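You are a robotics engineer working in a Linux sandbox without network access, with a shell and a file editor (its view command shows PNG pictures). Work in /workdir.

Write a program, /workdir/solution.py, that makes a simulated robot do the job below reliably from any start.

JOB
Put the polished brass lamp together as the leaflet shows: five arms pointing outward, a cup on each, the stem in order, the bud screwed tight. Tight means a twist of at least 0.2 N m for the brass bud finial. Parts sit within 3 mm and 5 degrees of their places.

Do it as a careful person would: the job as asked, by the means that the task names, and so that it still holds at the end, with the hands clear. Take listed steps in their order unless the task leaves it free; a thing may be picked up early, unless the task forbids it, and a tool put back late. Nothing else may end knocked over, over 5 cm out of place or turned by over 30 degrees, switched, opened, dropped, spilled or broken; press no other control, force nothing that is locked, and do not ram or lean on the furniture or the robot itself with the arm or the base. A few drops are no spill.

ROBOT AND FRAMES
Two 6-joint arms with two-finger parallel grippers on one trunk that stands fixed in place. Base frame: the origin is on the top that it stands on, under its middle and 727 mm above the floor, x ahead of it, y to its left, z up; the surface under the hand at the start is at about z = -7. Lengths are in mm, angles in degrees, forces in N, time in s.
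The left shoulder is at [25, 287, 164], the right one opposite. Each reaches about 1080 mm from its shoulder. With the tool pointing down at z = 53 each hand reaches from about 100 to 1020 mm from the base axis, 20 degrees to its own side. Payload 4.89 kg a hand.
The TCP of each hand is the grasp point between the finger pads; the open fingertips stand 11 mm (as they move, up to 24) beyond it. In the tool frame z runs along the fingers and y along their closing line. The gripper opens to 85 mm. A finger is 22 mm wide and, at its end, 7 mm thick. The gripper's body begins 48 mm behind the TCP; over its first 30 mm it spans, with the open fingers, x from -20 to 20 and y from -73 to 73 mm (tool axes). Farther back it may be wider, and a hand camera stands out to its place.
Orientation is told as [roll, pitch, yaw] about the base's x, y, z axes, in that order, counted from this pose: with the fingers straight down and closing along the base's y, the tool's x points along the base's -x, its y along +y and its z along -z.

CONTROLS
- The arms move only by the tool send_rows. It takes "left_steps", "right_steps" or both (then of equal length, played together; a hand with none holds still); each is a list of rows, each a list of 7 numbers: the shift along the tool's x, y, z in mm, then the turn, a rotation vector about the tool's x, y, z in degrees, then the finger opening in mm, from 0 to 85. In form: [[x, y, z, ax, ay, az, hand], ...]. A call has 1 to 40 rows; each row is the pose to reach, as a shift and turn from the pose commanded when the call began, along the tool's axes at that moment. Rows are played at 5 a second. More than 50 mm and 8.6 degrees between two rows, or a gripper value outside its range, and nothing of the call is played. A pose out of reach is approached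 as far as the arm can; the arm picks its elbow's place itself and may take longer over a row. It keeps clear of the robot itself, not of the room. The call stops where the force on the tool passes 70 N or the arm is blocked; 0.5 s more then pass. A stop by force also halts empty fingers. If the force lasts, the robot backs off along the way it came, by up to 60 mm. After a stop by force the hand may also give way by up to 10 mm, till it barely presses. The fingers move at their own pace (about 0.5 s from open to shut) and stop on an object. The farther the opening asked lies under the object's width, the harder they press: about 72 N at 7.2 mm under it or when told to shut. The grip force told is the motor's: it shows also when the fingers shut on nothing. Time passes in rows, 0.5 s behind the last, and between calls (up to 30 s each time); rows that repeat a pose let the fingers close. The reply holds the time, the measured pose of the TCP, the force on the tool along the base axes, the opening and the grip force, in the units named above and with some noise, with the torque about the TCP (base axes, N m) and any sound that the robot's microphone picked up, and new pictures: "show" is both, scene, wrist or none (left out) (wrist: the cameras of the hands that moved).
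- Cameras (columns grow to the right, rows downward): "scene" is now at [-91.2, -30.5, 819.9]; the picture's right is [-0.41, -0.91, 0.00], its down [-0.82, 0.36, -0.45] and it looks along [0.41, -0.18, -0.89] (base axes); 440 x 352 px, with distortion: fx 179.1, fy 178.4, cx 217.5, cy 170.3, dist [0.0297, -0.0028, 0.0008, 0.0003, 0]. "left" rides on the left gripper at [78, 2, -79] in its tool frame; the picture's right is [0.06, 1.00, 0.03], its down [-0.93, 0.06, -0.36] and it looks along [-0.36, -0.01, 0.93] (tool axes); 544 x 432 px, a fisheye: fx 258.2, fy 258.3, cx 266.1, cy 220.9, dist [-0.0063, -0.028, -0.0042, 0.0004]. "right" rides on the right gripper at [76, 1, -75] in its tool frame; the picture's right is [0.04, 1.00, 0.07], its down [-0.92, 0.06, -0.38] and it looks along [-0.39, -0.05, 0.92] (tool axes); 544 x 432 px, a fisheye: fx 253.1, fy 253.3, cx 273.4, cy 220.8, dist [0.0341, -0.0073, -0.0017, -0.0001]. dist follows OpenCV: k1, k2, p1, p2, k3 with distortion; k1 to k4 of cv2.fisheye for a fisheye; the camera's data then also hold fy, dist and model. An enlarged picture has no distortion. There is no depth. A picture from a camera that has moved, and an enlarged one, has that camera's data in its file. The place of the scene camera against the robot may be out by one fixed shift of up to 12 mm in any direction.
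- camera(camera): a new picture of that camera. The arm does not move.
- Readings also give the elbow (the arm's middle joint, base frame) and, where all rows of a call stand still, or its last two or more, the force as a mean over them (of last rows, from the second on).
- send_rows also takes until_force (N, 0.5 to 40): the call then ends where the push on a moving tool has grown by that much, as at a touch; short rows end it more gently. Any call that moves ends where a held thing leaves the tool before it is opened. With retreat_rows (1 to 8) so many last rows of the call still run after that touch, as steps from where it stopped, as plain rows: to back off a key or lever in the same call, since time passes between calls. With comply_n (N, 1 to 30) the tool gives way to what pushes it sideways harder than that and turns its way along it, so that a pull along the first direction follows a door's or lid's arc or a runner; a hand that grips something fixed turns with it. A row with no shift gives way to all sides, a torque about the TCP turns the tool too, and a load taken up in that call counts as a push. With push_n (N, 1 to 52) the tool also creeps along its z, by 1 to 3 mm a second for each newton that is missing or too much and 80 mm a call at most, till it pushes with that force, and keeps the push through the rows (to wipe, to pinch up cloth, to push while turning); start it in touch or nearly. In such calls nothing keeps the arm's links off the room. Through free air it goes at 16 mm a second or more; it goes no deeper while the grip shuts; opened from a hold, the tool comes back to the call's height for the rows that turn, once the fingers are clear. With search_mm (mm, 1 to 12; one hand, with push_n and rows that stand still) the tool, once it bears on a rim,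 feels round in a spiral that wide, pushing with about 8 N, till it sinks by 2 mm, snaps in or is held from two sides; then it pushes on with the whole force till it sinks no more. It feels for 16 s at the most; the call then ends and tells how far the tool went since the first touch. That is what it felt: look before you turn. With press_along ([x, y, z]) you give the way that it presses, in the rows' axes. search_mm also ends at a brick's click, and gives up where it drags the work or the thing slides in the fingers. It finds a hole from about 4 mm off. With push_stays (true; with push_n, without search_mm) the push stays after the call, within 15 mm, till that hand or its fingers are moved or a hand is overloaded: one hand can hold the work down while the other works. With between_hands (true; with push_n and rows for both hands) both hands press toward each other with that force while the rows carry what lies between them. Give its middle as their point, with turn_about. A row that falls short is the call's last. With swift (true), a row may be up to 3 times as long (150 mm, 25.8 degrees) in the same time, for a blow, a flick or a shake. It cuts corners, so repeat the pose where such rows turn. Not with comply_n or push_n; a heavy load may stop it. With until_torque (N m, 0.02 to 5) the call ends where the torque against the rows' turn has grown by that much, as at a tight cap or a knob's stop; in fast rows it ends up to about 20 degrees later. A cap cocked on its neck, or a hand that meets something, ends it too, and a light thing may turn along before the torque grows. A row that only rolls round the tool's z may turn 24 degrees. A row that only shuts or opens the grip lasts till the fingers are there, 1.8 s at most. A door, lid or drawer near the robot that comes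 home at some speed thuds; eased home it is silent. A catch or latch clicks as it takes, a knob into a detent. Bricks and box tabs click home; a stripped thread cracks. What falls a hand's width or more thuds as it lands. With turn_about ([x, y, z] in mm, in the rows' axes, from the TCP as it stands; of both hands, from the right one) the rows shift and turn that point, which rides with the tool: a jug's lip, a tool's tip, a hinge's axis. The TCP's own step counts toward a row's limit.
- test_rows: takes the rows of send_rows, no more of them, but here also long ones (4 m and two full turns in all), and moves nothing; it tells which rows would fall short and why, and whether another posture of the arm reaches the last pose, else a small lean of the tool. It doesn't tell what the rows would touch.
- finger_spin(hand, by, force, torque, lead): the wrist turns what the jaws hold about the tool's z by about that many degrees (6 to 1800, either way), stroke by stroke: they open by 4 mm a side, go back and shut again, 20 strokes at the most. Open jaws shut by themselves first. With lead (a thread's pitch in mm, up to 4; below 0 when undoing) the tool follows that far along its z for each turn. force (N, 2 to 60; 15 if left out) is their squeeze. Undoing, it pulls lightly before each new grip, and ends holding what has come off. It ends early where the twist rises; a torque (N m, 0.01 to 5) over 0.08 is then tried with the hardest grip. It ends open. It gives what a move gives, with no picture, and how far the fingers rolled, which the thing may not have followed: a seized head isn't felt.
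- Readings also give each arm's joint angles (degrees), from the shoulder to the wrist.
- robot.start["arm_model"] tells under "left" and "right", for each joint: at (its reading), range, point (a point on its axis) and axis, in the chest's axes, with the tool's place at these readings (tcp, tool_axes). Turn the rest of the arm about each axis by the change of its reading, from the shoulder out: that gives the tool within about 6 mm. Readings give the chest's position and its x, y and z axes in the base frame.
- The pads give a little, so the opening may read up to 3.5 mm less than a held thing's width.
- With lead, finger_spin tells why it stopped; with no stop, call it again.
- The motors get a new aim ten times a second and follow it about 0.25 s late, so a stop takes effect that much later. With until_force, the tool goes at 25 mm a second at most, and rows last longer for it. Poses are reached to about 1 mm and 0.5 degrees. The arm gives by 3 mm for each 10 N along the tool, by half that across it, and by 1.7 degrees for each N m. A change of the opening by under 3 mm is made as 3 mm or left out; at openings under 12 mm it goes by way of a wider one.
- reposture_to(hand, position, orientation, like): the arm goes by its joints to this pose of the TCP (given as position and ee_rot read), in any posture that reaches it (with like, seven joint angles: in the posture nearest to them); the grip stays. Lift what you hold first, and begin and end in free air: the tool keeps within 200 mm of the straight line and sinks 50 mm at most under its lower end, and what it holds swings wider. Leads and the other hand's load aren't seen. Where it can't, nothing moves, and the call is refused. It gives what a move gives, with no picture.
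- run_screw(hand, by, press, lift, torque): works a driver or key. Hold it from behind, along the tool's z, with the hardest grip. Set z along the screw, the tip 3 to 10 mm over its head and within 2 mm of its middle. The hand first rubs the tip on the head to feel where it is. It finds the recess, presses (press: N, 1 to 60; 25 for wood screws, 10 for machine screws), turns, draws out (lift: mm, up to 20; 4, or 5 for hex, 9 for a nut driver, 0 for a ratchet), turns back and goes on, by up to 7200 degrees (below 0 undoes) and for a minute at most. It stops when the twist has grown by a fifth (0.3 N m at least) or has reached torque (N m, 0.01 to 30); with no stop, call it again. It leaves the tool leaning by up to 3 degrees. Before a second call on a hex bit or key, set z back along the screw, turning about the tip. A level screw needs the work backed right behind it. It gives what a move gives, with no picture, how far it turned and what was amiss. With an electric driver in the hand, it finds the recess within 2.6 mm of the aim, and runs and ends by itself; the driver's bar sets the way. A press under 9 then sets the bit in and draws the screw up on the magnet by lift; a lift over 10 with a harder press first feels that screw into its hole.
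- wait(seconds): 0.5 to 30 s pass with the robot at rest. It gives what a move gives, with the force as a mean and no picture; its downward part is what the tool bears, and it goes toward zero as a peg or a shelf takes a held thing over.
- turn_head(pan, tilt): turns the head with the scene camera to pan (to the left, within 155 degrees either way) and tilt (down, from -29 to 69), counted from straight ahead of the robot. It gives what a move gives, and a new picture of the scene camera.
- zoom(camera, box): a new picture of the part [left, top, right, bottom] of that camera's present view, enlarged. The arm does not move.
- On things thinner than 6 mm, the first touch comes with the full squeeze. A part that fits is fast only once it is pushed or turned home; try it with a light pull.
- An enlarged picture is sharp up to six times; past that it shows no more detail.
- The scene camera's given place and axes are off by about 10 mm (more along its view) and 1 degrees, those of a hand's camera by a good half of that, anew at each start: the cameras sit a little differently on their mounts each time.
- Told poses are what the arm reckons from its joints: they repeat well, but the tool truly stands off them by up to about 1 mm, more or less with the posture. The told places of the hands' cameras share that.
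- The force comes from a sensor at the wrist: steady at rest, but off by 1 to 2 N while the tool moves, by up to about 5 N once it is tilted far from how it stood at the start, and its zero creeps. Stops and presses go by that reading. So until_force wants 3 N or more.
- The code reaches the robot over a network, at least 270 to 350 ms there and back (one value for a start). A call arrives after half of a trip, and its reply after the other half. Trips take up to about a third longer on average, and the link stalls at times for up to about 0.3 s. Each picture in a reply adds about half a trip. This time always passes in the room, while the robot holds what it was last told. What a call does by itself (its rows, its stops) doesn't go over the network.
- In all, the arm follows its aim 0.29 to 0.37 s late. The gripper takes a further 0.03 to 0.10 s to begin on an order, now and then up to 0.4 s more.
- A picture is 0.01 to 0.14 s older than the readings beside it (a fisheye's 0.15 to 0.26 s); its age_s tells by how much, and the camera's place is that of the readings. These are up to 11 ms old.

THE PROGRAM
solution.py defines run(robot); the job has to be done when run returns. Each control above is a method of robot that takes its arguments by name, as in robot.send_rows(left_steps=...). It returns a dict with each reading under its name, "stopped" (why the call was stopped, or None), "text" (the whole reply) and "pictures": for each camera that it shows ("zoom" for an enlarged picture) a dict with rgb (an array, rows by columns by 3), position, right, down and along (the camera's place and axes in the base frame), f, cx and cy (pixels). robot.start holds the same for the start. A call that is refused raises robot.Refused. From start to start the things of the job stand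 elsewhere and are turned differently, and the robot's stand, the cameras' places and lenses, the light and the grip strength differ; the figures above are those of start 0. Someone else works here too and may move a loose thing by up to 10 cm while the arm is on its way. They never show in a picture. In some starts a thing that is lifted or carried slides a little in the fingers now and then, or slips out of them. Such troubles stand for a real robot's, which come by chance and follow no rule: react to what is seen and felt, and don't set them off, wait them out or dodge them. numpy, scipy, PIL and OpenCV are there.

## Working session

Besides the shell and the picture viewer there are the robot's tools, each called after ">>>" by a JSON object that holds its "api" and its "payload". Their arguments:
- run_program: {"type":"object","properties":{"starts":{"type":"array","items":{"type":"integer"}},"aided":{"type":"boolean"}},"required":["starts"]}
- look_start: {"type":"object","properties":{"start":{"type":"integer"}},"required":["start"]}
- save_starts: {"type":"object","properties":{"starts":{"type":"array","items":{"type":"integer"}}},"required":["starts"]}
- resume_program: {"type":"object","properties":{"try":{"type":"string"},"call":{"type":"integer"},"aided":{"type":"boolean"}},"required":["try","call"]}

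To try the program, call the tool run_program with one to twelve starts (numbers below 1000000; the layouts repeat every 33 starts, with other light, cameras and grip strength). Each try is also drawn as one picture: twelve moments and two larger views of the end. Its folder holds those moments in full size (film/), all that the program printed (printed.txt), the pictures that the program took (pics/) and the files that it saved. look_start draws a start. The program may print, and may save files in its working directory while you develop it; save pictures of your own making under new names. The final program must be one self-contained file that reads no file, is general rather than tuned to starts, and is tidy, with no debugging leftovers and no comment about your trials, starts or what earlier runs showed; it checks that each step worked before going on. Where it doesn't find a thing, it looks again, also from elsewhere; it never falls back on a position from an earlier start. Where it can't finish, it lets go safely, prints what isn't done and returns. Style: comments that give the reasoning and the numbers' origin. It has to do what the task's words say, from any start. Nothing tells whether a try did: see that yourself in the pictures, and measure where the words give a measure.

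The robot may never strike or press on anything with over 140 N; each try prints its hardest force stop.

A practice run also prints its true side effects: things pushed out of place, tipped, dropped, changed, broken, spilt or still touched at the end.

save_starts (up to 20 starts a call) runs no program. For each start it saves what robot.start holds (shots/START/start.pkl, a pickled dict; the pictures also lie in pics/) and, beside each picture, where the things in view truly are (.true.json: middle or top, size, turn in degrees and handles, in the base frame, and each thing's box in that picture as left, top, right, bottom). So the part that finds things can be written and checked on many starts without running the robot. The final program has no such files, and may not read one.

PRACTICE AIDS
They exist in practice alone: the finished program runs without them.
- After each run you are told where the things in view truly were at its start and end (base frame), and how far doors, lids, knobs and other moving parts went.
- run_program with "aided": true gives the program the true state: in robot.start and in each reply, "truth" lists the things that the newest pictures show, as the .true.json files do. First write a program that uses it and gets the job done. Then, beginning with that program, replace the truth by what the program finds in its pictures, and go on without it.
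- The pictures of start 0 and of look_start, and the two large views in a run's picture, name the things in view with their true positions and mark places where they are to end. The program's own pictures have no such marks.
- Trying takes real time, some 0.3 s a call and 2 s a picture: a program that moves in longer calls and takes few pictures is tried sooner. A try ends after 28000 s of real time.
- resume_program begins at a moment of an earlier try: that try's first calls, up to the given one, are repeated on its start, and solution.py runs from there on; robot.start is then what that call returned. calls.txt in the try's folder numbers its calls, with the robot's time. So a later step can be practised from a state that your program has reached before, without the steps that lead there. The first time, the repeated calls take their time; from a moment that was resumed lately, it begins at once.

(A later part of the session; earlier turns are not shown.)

View /workdir/pics/m0.png

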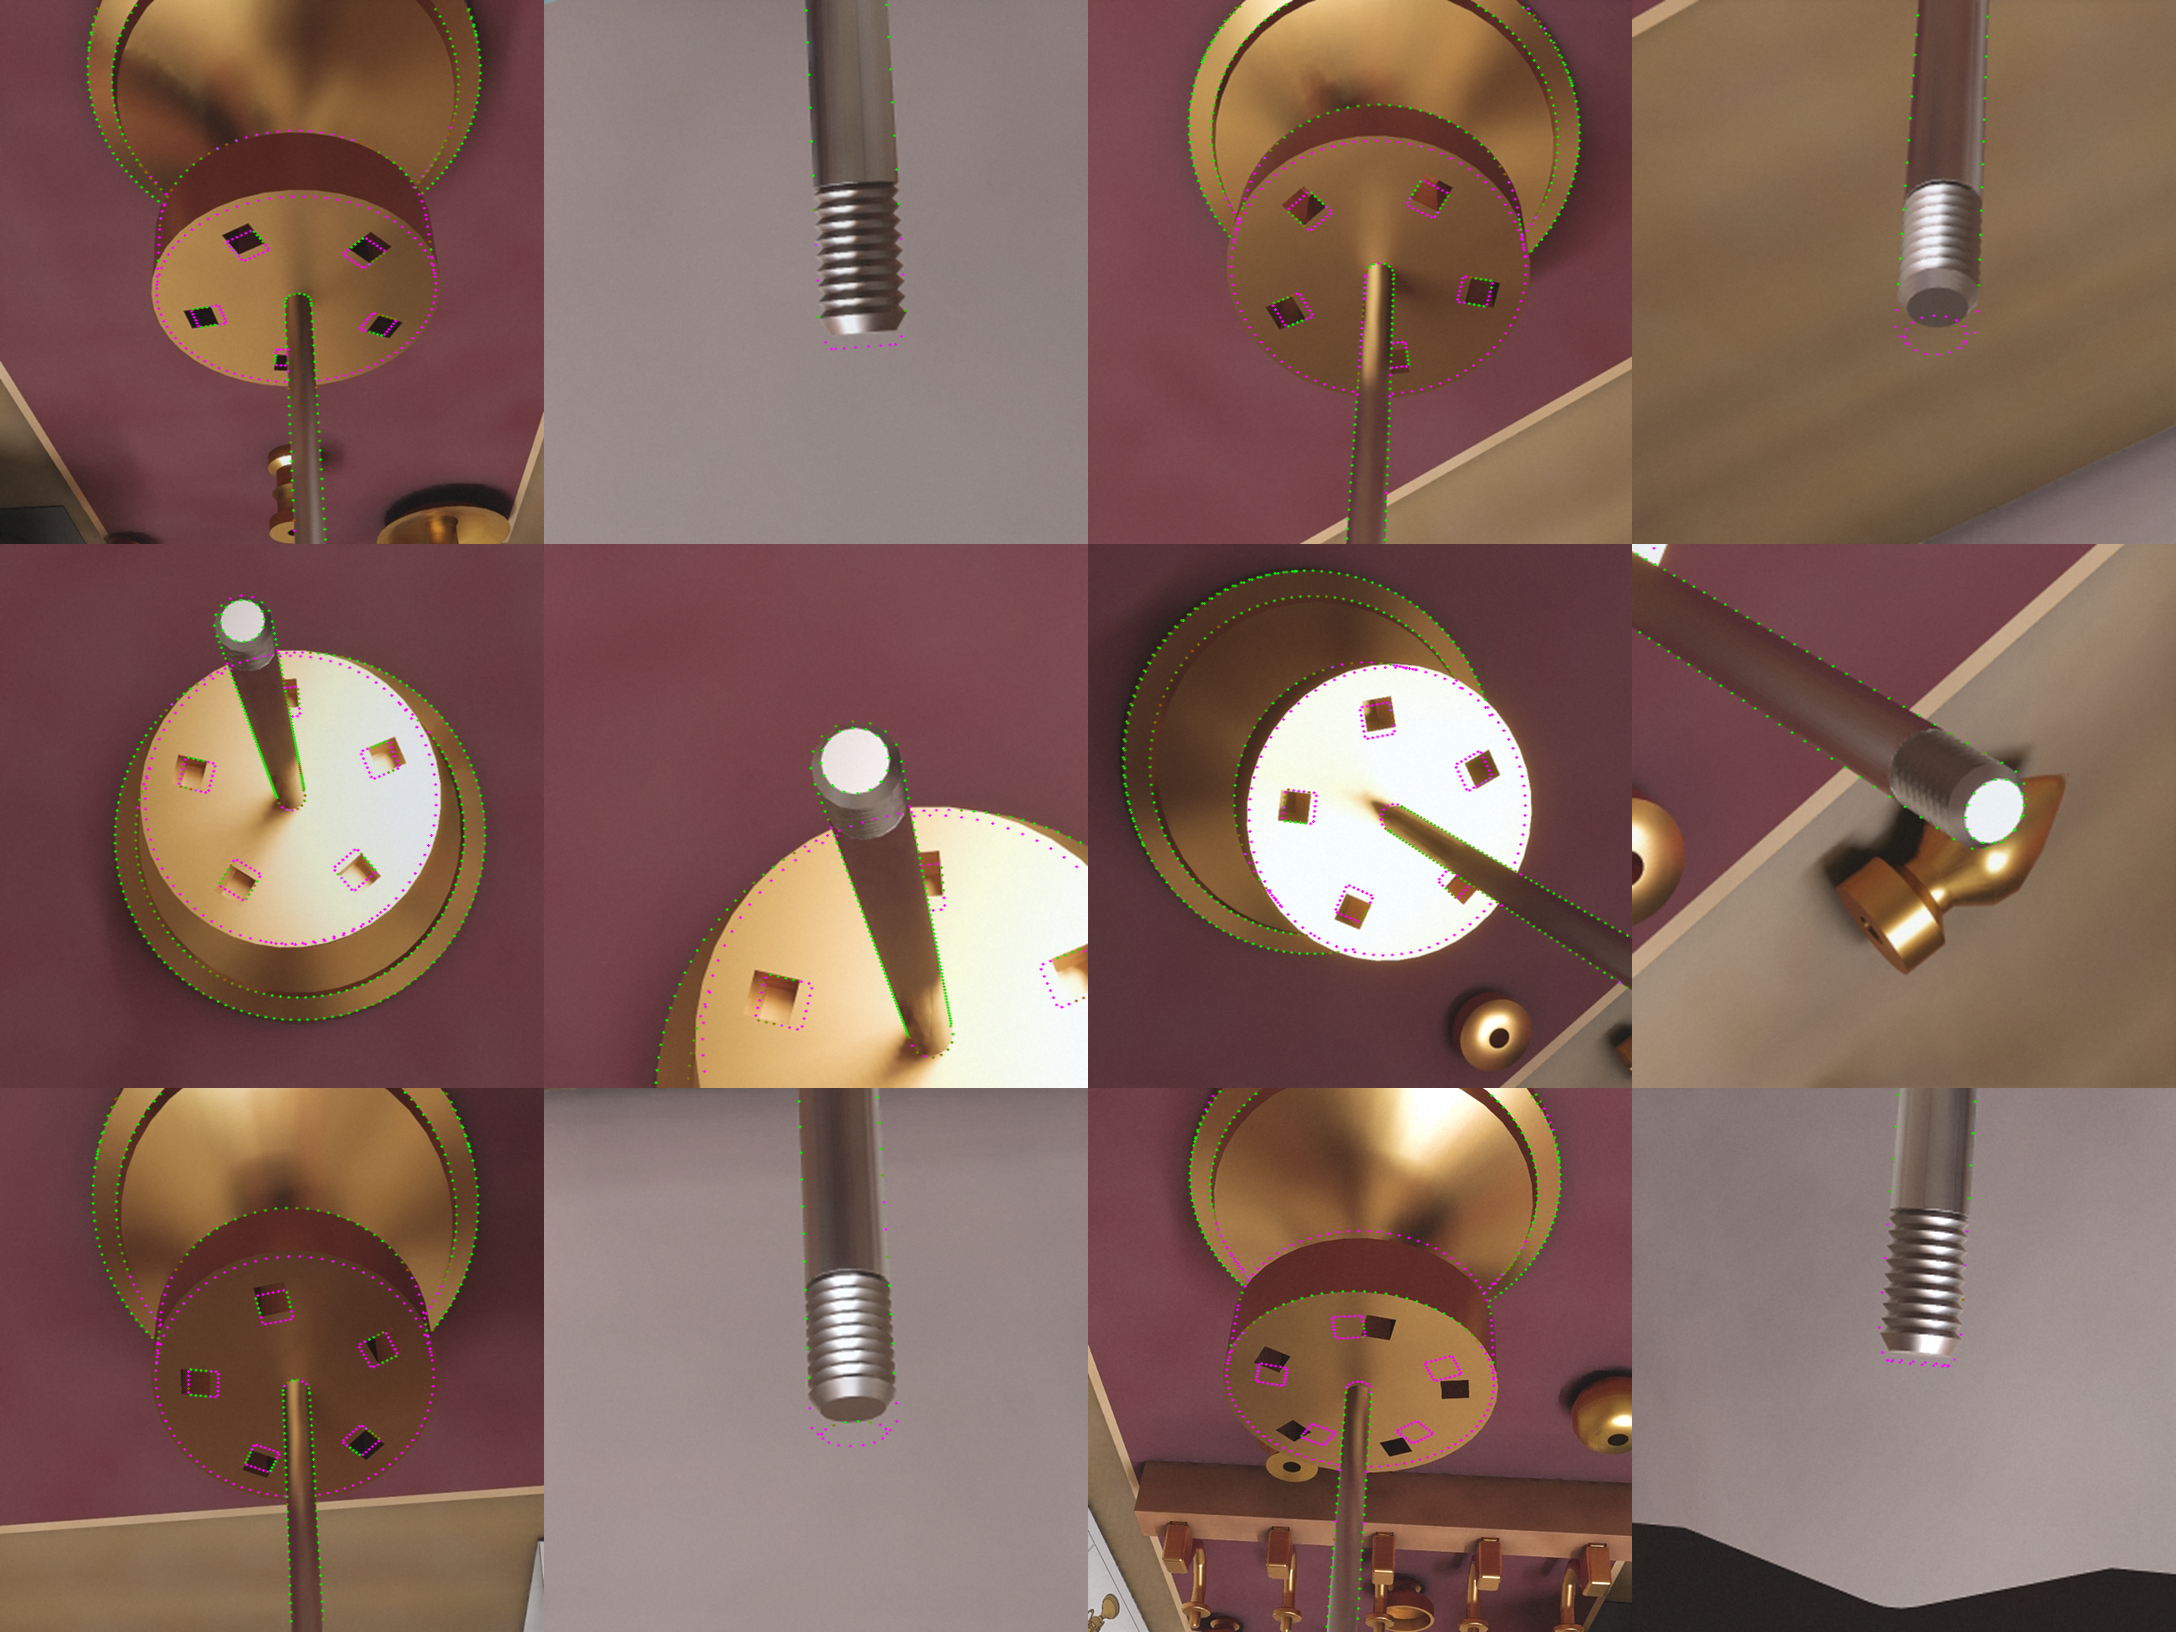

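```bash
cd /workdir && ls && ls src dev runs && cat build.sh && cat src/00_head.py src/10_shapes.py
```

```text
build.sh
dev
lst.py
lst2.py
mont.py
pics
runs
shots
solution.py
src
start0
dev:
base0.py
e1.py
e2.py
e3.py
e4.py
lamp.py
ortho.py
side.py
side2.py
t1.py
util.py
wire.py

runs:
004_start1
005_start1
006_start2
007_start0
007_start11
007_start22
007_start40
007_start59
007_start6
008_start2

src:
00_head.py
10_shapes.py
20_vision.py
cd /workdir; cat src/*.py > dev/lamp.py; cat dev/lamp.py $@ > solution.py
"""Puts the brass branch lamp together as its leaflet shows."""
import itertools
from functools import cached_property

import cv2
import numpy as np
from scipy import ndimage
from scipy.spatial.transform import Rotation

# ----------------------------------------------------------------------------
# Geometry. Poses are 4 x 4 matrices in the base frame; mm and degrees.
# ----------------------------------------------------------------------------

EX, EY, UP = np.eye(3)
HANDS = ("left", "right")
DOWN = np.diag([-1.0, 1.0, -1.0])  # the tool's axes at roll = pitch = yaw = 0


def norm(v):
    return np.sqrt(np.einsum("...i,...i", v, v))


def unit(v):
    v = np.asarray(v, float)
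    return v / np.maximum(norm(v), 1e-9)[..., None]


def rot(vector):
    return Rotation.from_rotvec(np.array(vector, float), degrees=True).as_matrix()


def rotvec(matrix):
    return Rotation.from_matrix(matrix).as_rotvec(degrees=True)


def pose(position=(0, 0, 0), axes=np.eye(3)):
    """One pose, or a stack of them if either argument is a stack."""
    position = np.asarray(position, float)
    T = np.zeros(np.broadcast_shapes(position.shape[:-1], axes.shape[:-2]) + (4, 4))
    T[..., :3, :3], T[..., :3, 3], T[..., 3, 3] = axes, position, 1
    return T


def apply(T, points):
    return np.asarray(points, float) @ T[:3, :3].T + T[:3, 3]


def into(T, points):
    """The points as seen from the frame T."""
    return (np.asarray(points, float) - T[:3, 3]) @ T[:3, :3]


def axes_along(z, x=None):
    """Axes with the given z, and with x as near to the given one as can be."""
    z = unit(z)
    if x is None:
        x = EX if abs(z[0]) < 0.9 else EY
    y = unit(np.cross(z, x))
    return np.stack([np.cross(y, z), y, z], -1)


def angle(a, b):
    return np.degrees(np.arccos(np.clip(np.sum(unit(a) * unit(b), -1), -1, 1)))


def heading(v):
    return np.degrees(np.arctan2(v[..., 1], v[..., 0]))


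def grid(xs, ys, z=0.0):
    x, y = np.meshgrid(xs, ys, indexing="ij")
    return np.stack([x, y, np.full(x.shape, float(z))], -1)


def box_distance(points, low, high):
    """Signed distance from an axis-aligned box."""
    d = np.maximum(np.asarray(low) - points, points - np.asarray(high))
    return norm(np.maximum(d, 0)) + np.minimum(d.max(-1), 0)


def segment_distance(points, a, b):
    a, b = np.asarray(a, float), np.asarray(b, float)
    t = np.clip((points - a) @ (b - a) / ((b - a) @ (b - a)), 0, 1)
    return norm(points - a - t[..., None] * (b - a))


inv = np.linalg.inv

# ----------------------------------------------------------------------------
# The lamp's parts. Each shape tells its signed distance (for clearance and for
# what hides what) and the edges that a camera at `eye` would see of it.
# ----------------------------------------------------------------------------


def along_line(a, b, spacing):
    """Evenly spaced edge samples from a to b, as rows of point and tangent."""
    n = max(1, round(norm(b - a) / spacing))
    t = (np.arange(n)[:, None] + 0.5) / n
    return np.hstack([a + t * (b - a), np.tile(unit(b - a), (n, 1))])


class Turned:
    """A solid of revolution about z, from its section as (radius, height)."""

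    CELL = 0.2     # mm; resolution of the distance table
    CREASE = 42    # polished brass shows no line where the section bends less

    def __init__(self, section, spacing=2.0, at=(0, 0, 0)):
        self.section, self.spacing, self.at = np.array(section, float), spacing, np.array(at, float)
        step = unit(np.roll(self.section, -1, 0) - self.section)
        self.normals = np.c_[step[:, 1], -step[:, 0]]
        self.sharp = angle(step, np.roll(step, 1, 0)) > self.CREASE
        counts = [max(16, round(2 * np.pi * r / spacing)) if r else 0 for r, _ in self.section]
        self.corner = np.repeat(np.arange(len(counts)), counts)
        turn = np.concatenate([np.linspace(0, 2 * np.pi, n, endpoint=False) for n in counts])
        (r, z), c, s = self.section[self.corner].T, np.cos(turn), np.sin(turn)
        self.outward = np.c_[c, s]
        self.rings = np.c_[r * c, r * s, z, -s, c, 0 * z]
        self.low = np.array([0, self.section[:, 1].min() - 20])
        self.high = self.section.max(0) + 20

    @cached_property
    def table(self):
        solid = np.zeros(np.ceil((self.high - self.low) / self.CELL).astype(int)[::-1] + 1, np.uint8)
        cv2.fillPoly(solid, [np.round((self.section - self.low) / self.CELL).astype(np.int32)], 1)
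        depth = np.maximum(ndimage.distance_transform_edt(solid) - 1, 0)
        return (ndimage.distance_transform_edt(1 - solid) - depth) * self.CELL

    def distance(self, points):
        p = points - self.at
        r, z = np.hypot(p[..., 0], p[..., 1]), p[..., 2]
        rc, zc = np.minimum(r, self.high[0]), np.clip(z, self.low[1], self.high[1])
        near = self.table[((zc - self.low[1]) / self.CELL + 0.5).astype(int), (rc / self.CELL + 0.5).astype(int)]
        far = np.hypot(np.maximum(r - self.high[0] + 20, 0),
                       np.maximum(np.maximum(self.low[1] - z, z - self.high[1]) + 20, 0))
        return np.where(far > 20, np.maximum(near, far), near)

    def edges(self, eye):
        eye = eye - self.at
        (r, z), (nr, nz) = self.section.T, self.normals.T
        offset = nz * (eye[2] - z) - nr * r   # a face is seen where offset + nr * reach > 0
        reach = self.outward @ eye[:2]
        after, before = (offset[i] + nr[i] * reach > 0 for i in (self.corner, self.corner - 1))
        rows = [self.rings[(after != before) | (after & self.sharp[self.corner])]]
        rho = np.hypot(eye[0], eye[1])
        for i in np.flatnonzero(np.abs(offset[:-1]) < np.abs(nr[:-1]) * rho):
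            for side in (1, -1):   # the two lines where a cone turns away from the eye
                turn = np.arctan2(eye[1], eye[0]) + side * np.arccos(-offset[i] / (nr[i] * rho))
                ends = [np.array([r[k] * np.cos(turn), r[k] * np.sin(turn), z[k]]) for k in (i, i + 1)]
                rows.append(along_line(*ends, self.spacing))
        return np.vstack(rows) + np.r_[self.at, 0, 0, 0]


class Block:
    def __init__(self, low, high):
        self.low, self.high = np.array(low, float), np.array(high, float)
        corners = np.array(list(itertools.product(*zip(self.low, self.high))))
        self.lines = np.vstack([along_line(a, b, 2.0) for a, b in itertools.combinations(corners, 2)
                                if np.count_nonzero(a - b) == 1])

    def distance(self, points):
        return box_distance(points, self.low, self.high)

    def edges(self, eye):
        return self.lines


class Tube:
    def __init__(self, a, b, radius):
        self.a, self.b, self.radius = np.array(a, float), np.array(b, float), radius
        self.line = along_line(self.a, self.b, 2.5)

    def distance(self, points):
        return segment_distance(points, self.a, self.b) - self.radius

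    def edges(self, eye):
        side = np.r_[self.radius * unit(np.cross(self.b - self.a, eye - self.a)), 0, 0, 0]
        return np.vstack([self.line + side, self.line - side])


class Outline:
    """A closed line on a face, such as the mouth of a socket."""

    def __init__(self, corners, spacing):
        self.lines = np.vstack([along_line(a, b, spacing) for a, b in zip(corners, np.roll(corners, -1, 0))])

    def edges(self, eye):
        return self.lines


class Shape:
    """A part: its solids, the lines on them, and a ball (centre, radius) round it."""

    def __init__(self, name, centre, radius, solids, outlines=()):
        self.name, self.centre, self.radius = name, np.array(centre, float), radius
        self.solids, self.outlines = solids, list(outlines)
        self.march = 0.7 + 1.8 * radius * np.linspace(0, 1, 22 + int(radius / 3)) ** 1.7

    def distance(self, points):
        return np.min([s.distance(points) for s in self.solids], 0)

    def edges(self, eye):
        """Points and tangents of the edges that the part itself doesn't hide."""
        rows = np.vstack([s.edges(eye) for s in self.solids + self.outlines])
        rays = rows[:, None, :3] + self.march[:, None] * unit(eye - rows[:, :3])[:, None]
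        rows = rows[self.distance(rays).min(1) > -0.3]
        return rows[:, :3], rows[:, 3:]


def turned_part(name, section):
    section = np.array(section, float)
    centre = section[:, 1].max() / 2
    return Shape(name, (0, 0, centre), norm(section - (0, centre)).max(), [Turned(section)])


# Sections measured on enlarged side views. Each part's origin is the middle of
# the face that it stands on in the finished lamp.
BORE = 4.7
BELL = turned_part("bell", [(BORE, 0), (20, 0), (20, 8), (15, 13), (11.5, 22), (13.5, 24), (13.5, 26), (BORE, 26)])
BALL = turned_part("ball", [(BORE, 0), (11, 0), (16, 4), (19, 10), (19, 18), (16, 24), (11, 28), (BORE, 28)])
COLUMN = turned_part("column", [(BORE, 0), (15, 0), (15, 8), (10, 11), (10, 22), (13, 26), (10, 30), (10, 41),
                                (15, 44), (15, 52), (BORE, 52)])
BOWL = turned_part("bowl", [(BORE, 0), (17, 0), (17, 3), (33, 5.5), (45, 16), (48, 18), (44, 18), (32, 8.5),
                            (10, 6), (10, 34), (BORE, 34)])
COLLAR = turned_part("collar", [(BORE, 0), (11, 0), (16, 3), (16, 13), (11, 16), (BORE, 16)])
BUD = turned_part("bud", [(0, 13), (4.2, 13), (4.2, 0), (13.3, 0), (13.3, 13), (7.6, 17), (7.6, 21), (13, 28),
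                          (14.3, 35), (11, 45), (5, 55.5), (0, 63)])
CUP = turned_part("cup", [(0, 10), (4, 10), (4, 0), (10.5, 0), (10.5, 3), (7.6, 5), (7.6, 10), (16.5, 13),
                          (19, 16), (20, 26), (18, 26), (17, 17), (0, 17)])

# The foot: a hub with five square sockets, and the rod with its threaded tip.
HUB_TOP, ROD_TOP, SOCKET_RING, SOCKET = 95.0, 266.6, 28.0, 8.8
FOOT = Shape("foot", (0, 0, 95), 120, [Turned(
    [(0, 0), (68, 0), (68, 5), (60, 8), (58, 12), (44, 18), (30, 26), (17, 38), (14, 50), (20, 55), (14, 62),
     (18, 70), (42, 70), (42, HUB_TOP), (4, HUB_TOP), (4, ROD_TOP - 1.2), (3, ROD_TOP), (0, ROD_TOP)], 3.0)],
    [Outline(apply(pose(axes=rot(72 * k * UP)) @ pose((SOCKET_RING, 0, HUB_TOP)),
                   SOCKET / 2 * np.array([(1, 1, 0), (-1, 1, 0), (-1, -1, 0), (1, -1, 0)])), 1.5)
     for k in range(5)])

# One of the lamp's five arms, called a branch here to tell it from the robot's:
# a square peg under a block, a bent tube, and a plate with a pin for the cup.
# Its origin is the root of the peg, and x points outward.
PIN = np.array([74.5, 0, 20])
BENDS = [(12.4, 0, 11.7), (24.7, 0, 9.4), (34.2, 0, -6.2), (48.7, 0, -14), (64, 0, -10.6), (74.5, 0, 1.6),
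         (74.5, 0, 17)]
BRANCH = Shape("arm", (39.5, 0, 5.5), 50, [
    Block((-3.8, -3.8, -17), (3.8, 3.8, 0)), Block((-4.5, -6, 0), (13.5, 6, 20)),
    Turned([(0, -4), (9.2, -4), (9.2, 0), (3.4, 0), (3.4, 8), (2.4, 9), (0, 9)], 1.5, PIN),
    *(Tube(a, b, 3.8) for a, b in zip(BENDS, BENDS[1:]))])
```

```bash
cd /workdir && cat src/20_vision.py && cat dev/t1.py dev/util.py && cat dev/base0.py
```

```text
# ----------------------------------------------------------------------------
# Seeing. Polished brass mirrors the mat and the room, so its colour says
# little; parts are known by their edges, and placed by fitting their shapes.
# ----------------------------------------------------------------------------


def sample(image, uv):
    """Bilinear look-up of an image at an (n, m, 2) array of pixels."""
    return cv2.remap(image, uv.astype(np.float32), None, cv2.INTER_LINEAR)


class View:
    """A picture with its camera. `mount` corrects the camera's told place."""

    BINS = 12   # edge directions that the coarse search tells apart

    def __init__(self, picture, mount=np.eye(4), hides=None):
        self.picture, self.rgb = picture, picture["rgb"]
        self.told = pose(picture["position"], axes_along(picture["along"], picture["right"]))
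        self.T = self.told @ mount
        self.size = np.array(self.rgb.shape[1::-1])
        self.focal = np.array([picture["f"], picture.get("fy", picture["f"])])
        self.middle = np.array([picture["cx"], picture["cy"]])
        self.hides = hides   # tells which points other things keep from the camera

    @property
    def eye(self):
        return self.T[:3, 3]

    def pixels(self, p):
        """Pixels of points in the camera's own frame, after OpenCV's lens models."""
        model = self.picture.get("model")
        if model == "fisheye":
            r = np.hypot(p[..., 0], p[..., 1]) + 1e-9
            t = np.arctan2(r, p[..., 2])
            bent = t * np.polyval([*self.picture["dist"][::-1], 1], t * t)
            xy = p[..., :2] * np.where(t < 1.0, bent / r, 99)[..., None]   # black beyond 1 rad
        else:
            xy = p[..., :2] / np.maximum(p[..., 2:], 1e-3)
            if model:
                k1, k2 = self.picture["dist"][:2]   # the other terms are under a pixel
                r2 = np.minimum(np.sum(xy * xy, -1, keepdims=True), 4)
                xy = xy * (1 + k1 * r2 + k2 * r2 * r2)
        return xy * self.focal + self.middle

    def project(self, points):
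        return self.pixels(into(self.T, points))

    def within(self, uv, border=3):
        return np.all((uv > border) & (uv < self.size - 1 - border), -1)

    def scale(self, point):
        """Pixels to the millimetre at a point."""
        p = into(self.T, point)
        return self.focal[0] / max(norm(p) if self.picture.get("model") == "fisheye" else p[2], 1)

    @cached_property
    def channels(self):
        """Log brightness and two log colour ratios: a shadow changes only the first."""
        r, g, b = np.log(cv2.GaussianBlur(self.rgb.astype(np.float32), (0, 0), 0.8) + 16).transpose(2, 0, 1)
        return np.dstack([(r + g + b) / 3, 1.5 * (r - g), 1.5 * (g - b)])

    @cached_property
    def gradient(self):
        """The channels' slopes along columns and rows, in units of the grain."""
        gx, gy = (cv2.Sobel(self.channels, cv2.CV_32F, *d, scale=1 / 8) for d in ((1, 0), (0, 1)))
        grain = max(np.median(np.sqrt((gx * gx + gy * gy).sum(-1))[::4, ::4]), 0.003)
        return gx / grain, gy / grain

    def edges_of(self, shape, T):
        """The shape's edge points in view (in its own frame), their pixels and image normals."""
        local, tangents = shape.edges(into(T, self.eye))
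        points = apply(T, local)
        uv = self.project(points)
        seen = self.within(uv)
        if self.hides and seen.any():
            seen[seen] = ~self.hides(self.eye, points[seen])
        d = self.project(points + 0.1 * tangents @ T[:3, :3].T) - uv
        seen &= norm(d) > 0.02 * self.scale(T[:3, 3])   # not seen end on
        d = unit(d[seen])
        return local[seen], uv[seen], np.c_[d[:, 1], -d[:, 0]]

    def nearest_edges(self, uv, normals, reach):
        """For each pixel the offset along its normal to a like-directed edge, and its clarity (0 to 1)."""
        steps = np.arange(-int(reach) - 2, int(reach) + 3)
        at = uv[:, None] + steps[:, None] * normals[:, None]
        side = 1.5 * np.c_[normals[:, 1], -normals[:, 0]][:, None]
        gx, gy = (sum(sample(g, at + k * side) for k in (-1, 0, 1)) / 3 for g in self.gradient)
        nx, ny = normals.T[:, :, None, None]
        strength = np.maximum(norm(gx * nx + gy * ny) - 1.5 * norm(gx * ny - gy * nx), 0)
        a, b, c = strength[:, :-2], strength[:, 1:-1], strength[:, 2:]
        clarity = b * b / (b * b + 4) * ((b >= a) & (b > c))
        best = np.argmax(clarity * b ** 0.3 * np.exp(-(steps[1:-1] / reach) ** 2), 1)
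        a, b, c, clarity = (x[np.arange(len(uv)), best] for x in (a, b, c, clarity))
        return steps[best + 1] + np.clip(0.5 * (c - a) / np.maximum(2 * b - a - c, 1e-6), -1, 1), clarity


def nudge(T, step, centre=np.zeros(3)):
    """T shifted by step[:3] and turned by step[3:] about `centre`, all in its own axes."""
    return T @ pose(centre + step[:3], rot(step[3:])) @ pose(-centre)


def edge_equations(view, shape, T, reach):
    """Linear equations that pull a shape's edges onto the picture's, looking `reach` mm either way.

    Gives the slopes for a nudge of the part and for one of the camera, the offsets
    (all in mm at the part), and each edge point's support between 0 and 1.
    """
    local, uv, normals = view.edges_of(shape, T)
    if not len(uv):
        return np.zeros((0, 6)), np.zeros((0, 6)), np.zeros(0), np.zeros(0)
    seen_from = inv(view.T) @ T
    p = apply(seen_from, local)
    slope = np.stack([np.sum((view.pixels(p + 0.01 * e) - uv) * normals, -1) for e in np.eye(3)], -1) / 0.01
    scale = np.median(norm(slope))
    reach = max(reach * scale, 1.5)
    offset, clarity = view.nearest_edges(uv, normals, reach)
    support = clarity * np.maximum(1 - (offset / (1.2 * reach)) ** 2, 0) ** 2
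    slope /= scale
    own = slope @ seen_from[:3, :3]
    return (np.c_[own, np.radians(np.cross(local - shape.centre, own))],
            -np.c_[slope, np.radians(np.cross(p, slope))], offset / scale, support)


def solve(slopes, offsets, weights, stiffness, slack=0):
    """Weighted least squares, with springs that hold each unknown to `slack`."""
    return np.linalg.solve(slopes.T @ (slopes * weights[:, None]) + np.diag(stiffness),
                           slopes.T @ (offsets * weights) + stiffness * slack)


def fit(shape, T, views, reaches, doubt):
    """Refines a pose. `doubt` is how far it may be out: mm along, degrees about its axes.

    Gives the pose and the support of each edge point.
    """
    stiffness, gone = 1 / np.maximum(doubt, 1e-4) ** 2, np.zeros(6)
    for reach in reaches:
        slopes, _, offsets, support = map(np.concatenate, zip(*(edge_equations(v, shape, T, reach) for v in views)))
        # Neighbouring edge points err together, so each counts as good to `reach` only.
        step = solve(slopes, offsets, support / reach ** 2, stiffness, -gone)
        T, gone = nudge(T, step, shape.centre), gone + step
    return T, support
from util import *
log=pickle.load(open('runs/008_start2/log.pkl','rb'))
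print({k:v for k,v in log[0]['pic'].items() if k!='rgb'})
ims=[]
for h in HANDS:
    E=[e for e in log if e['hand']==h and e['tag'] in('hub','tip')]
    if h=='right': E=E[2:12]
    V=[View(e['pic']) for e in E]
    T=pose([325,-5,8.3],rot(-80*UP));M=np.eye(4);t=time.time()
    for reach in (10,10,8,6,5,4,3,2,1.5,1,1,.7,.7):
        for v in V: v.T=v.told@M
        a,b,o,s=map(np.concatenate,zip(*(edge_equations(v,FOOT,T,reach) for v in V)))
        st=solve(np.c_[a,b],o,s/reach**2,1/np.array([20,20,20,1e-3,1e-3,20,10,10,10,1,1,1.])**2)
        T=nudge(T,st[:6],FOOT.centre);M=nudge(M,st[6:])
    print(h,time.time()-t,T[:3,3],heading(T[:,0]),M[:3,3],rotvec(M[:3,:3]),s.mean())
    for k in range(0,len(V),2):
        T2,s=fit(FOOT,T,V[k:k+2],(1.5,1,.7,.5,.5,.5),[5,5,5,2,2,5]);print('  ',T2[:3,3]-T[:3,3],rotvec(T2[:3,:3]@T[:3,:3].T),s.mean(), 'tip',apply(T2,[0,0,266])-apply(T,[0,0,266]))
        ims+=[draw(v,[(FOOT,T2)]) for v in V[k:k+2]]
tile(ims[:12],4)
import sys,pickle,glob,time; sys.path.insert(0,'/workdir/dev');sys.path.insert(0,'/workdir')
from lamp import *
np.set_printoptions(precision=2,suppress=True,linewidth=170)
def draw(v,items,sc=1,text=''):
    im=cv2.resize(v.rgb,None,fx=sc,fy=sc,interpolation=cv2.INTER_CUBIC).copy()
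    for shape,T in items:
        _,uv,n=v.edges_of(shape,T);s=edge_equations(v,shape,T,0.6)[3]
        for p,w in zip(uv,s): cv2.circle(im,tuple(int(x) for x in np.round(((p+.5)*sc-.5)*16)),12,(int(255*(1-w)),int(255*w),255 if w<.3 else 0),-1,cv2.LINE_AA,4)
    for i,t in enumerate(text.split('\n')): cv2.putText(im,t,(3,14+14*i),0,.45,(255,255,255),1,cv2.LINE_AA)
    return im
def tile(ims,cols,out='/workdir/pics/m0.png'):
    h=max(i.shape[0] for i in ims);w=max(i.shape[1] for i in ims);W=np.zeros((h*((len(ims)+cols-1)//cols),w*cols,3),'u1')
    for k,i in enumerate(ims): W[k//cols*h:k//cols*h+i.shape[0],k%cols*w:k%cols*w+i.shape[1]]=i
    cv2.imwrite(out,W[...,::-1])
import numpy as np, cv2, pickle, time
from scipy.spatial.transform import Rotation as Rot
R0=np.diag([-1.,1.,-1.]); Z=np.array([0,0,1.])
def rot(v): return Rot.from_rotvec(np.asarray(v,float),degrees=True).as_matrix()
def rotvec(R): return Rot.from_matrix(R).as_rotvec(degrees=True)
def pose(p,R):
    T=np.eye(4);T[:3,:3]=R;T[:3,3]=p;return T
def tool(p,yaw=0,tilt=0):
    # tilt>0: camera side goes up
    return pose(p,rot([0,0,yaw])@rot([0,tilt,0])@R0)
class Bot:
    def __init__(s,robot):
        s.r=robot;s.last=robot.start;s.gap={'left':85,'right':85};s.log=[]
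    def call(s,name,**k):
        r=getattr(s.r,name)(**k)
        if 'left_position' in r: s.last=r
        if r.get('stopped'): print('STOP',name,r['stopped'])
        return r
    def T(s,h):
        return pose(s.last[h+'_position'],Rot.from_euler('xyz',s.last[h+'_ee_rot'],degrees=True).as_matrix()@R0)
    def move(s,h,T,gap=None,step=45,ang=8,hold=0,**k):
        if gap is not None: s.gap[h]=gap
        while True:
            T0=s.T(h);D=np.linalg.inv(T0)@T;v=rotvec(D[:3,:3]);p=D[:3,3]
            n=max(1,int(np.ceil(max(np.linalg.norm(p)/step,np.linalg.norm(v)/ang))))
            rows=[[*(p*i/n),*(v*i/n),s.gap[h]] for i in range(1,n+1)]
            rows+=rows[-1:]*hold
            r=s.call('send_rows',**{h+'_steps':[[float(x) for x in q] for q in rows[:40]]},**k)
            if n<=40 or r['stopped']: return r
    def grip(s,h,gap):
        s.gap[h]=gap
        return s.call('send_rows',**{h+'_steps':[[0,0,0,0,0,0,gap]]*2})
    def cam(s,h):
        p=s.r.start['pictures'][h] if not hasattr(s,'st') else s.st['pictures'][h]
        st=s.r.start if not hasattr(s,'st') else s.st
        C=pose(p['position'],np.c_[p['right'],p['down'],p['along']])
        if h=='scene': return C,p
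        T0=pose(st[h+'_position'],Rot.from_euler('xyz',st[h+'_ee_rot'],degrees=True).as_matrix()@R0)
        return s.T(h)@np.linalg.inv(T0)@C,p
    def zoom(s,h,P,rad,tag=''):
        C,p=s.cam(h);q=(np.asarray(P,float)-C[:3,3])@C[:3,:3]
        th=np.arctan2(np.hypot(q[0],q[1]),q[2]);r=th if h!='scene' else np.tan(th)
        u=p['cx']+p['f']*r*q[0]/np.hypot(q[0],q[1]);v=p['cy']+p['f']*r*q[1]/np.hypot(q[0],q[1])
        H,W=p['rgb'].shape[:2]
        b=p['f']*rad/np.linalg.norm(q);a=b*W/H
        box=[max(0,u-a),max(0,v-b),min(W,u+a),min(H,v+b)]
        try: r=s.call('zoom',camera=h,box=[int(round(x)) for x in box])
        except s.r.Refused as e: print('refused',e,box);return
        z=r['pictures']['zoom']
        s.log.append(dict(tag=tag,hand=h,T=s.T(h) if h!='scene' else None,pic=z,box=box,truth=r.get('truth'),TL=s.T('left'),TR=s.T('right')))
        return z
    def snap(s,h,tag=''):
        r=s.call('camera',camera=h);z=r['pictures'][h]
        s.log.append(dict(tag=tag,hand=h,T=s.T(h) if h!='scene' else None,pic=z,truth=r.get('truth'),TL=s.T('left'),TR=s.T('right')))
        return r
    def say(s,h,tag=''):
        l=s.last;print(tag,l['time'],l[h+'_position'],l[h+'_ee_rot'],'F',l[h+'_ft_force'],'M',l[h+'_wrist_torque'],'gap',l[h+'_finger_gap'],l[h+'_finger_force'],'q',l[h+'_joint angles'])
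    def save(s): pickle.dump(s.log,open('log.pkl','wb'))
```

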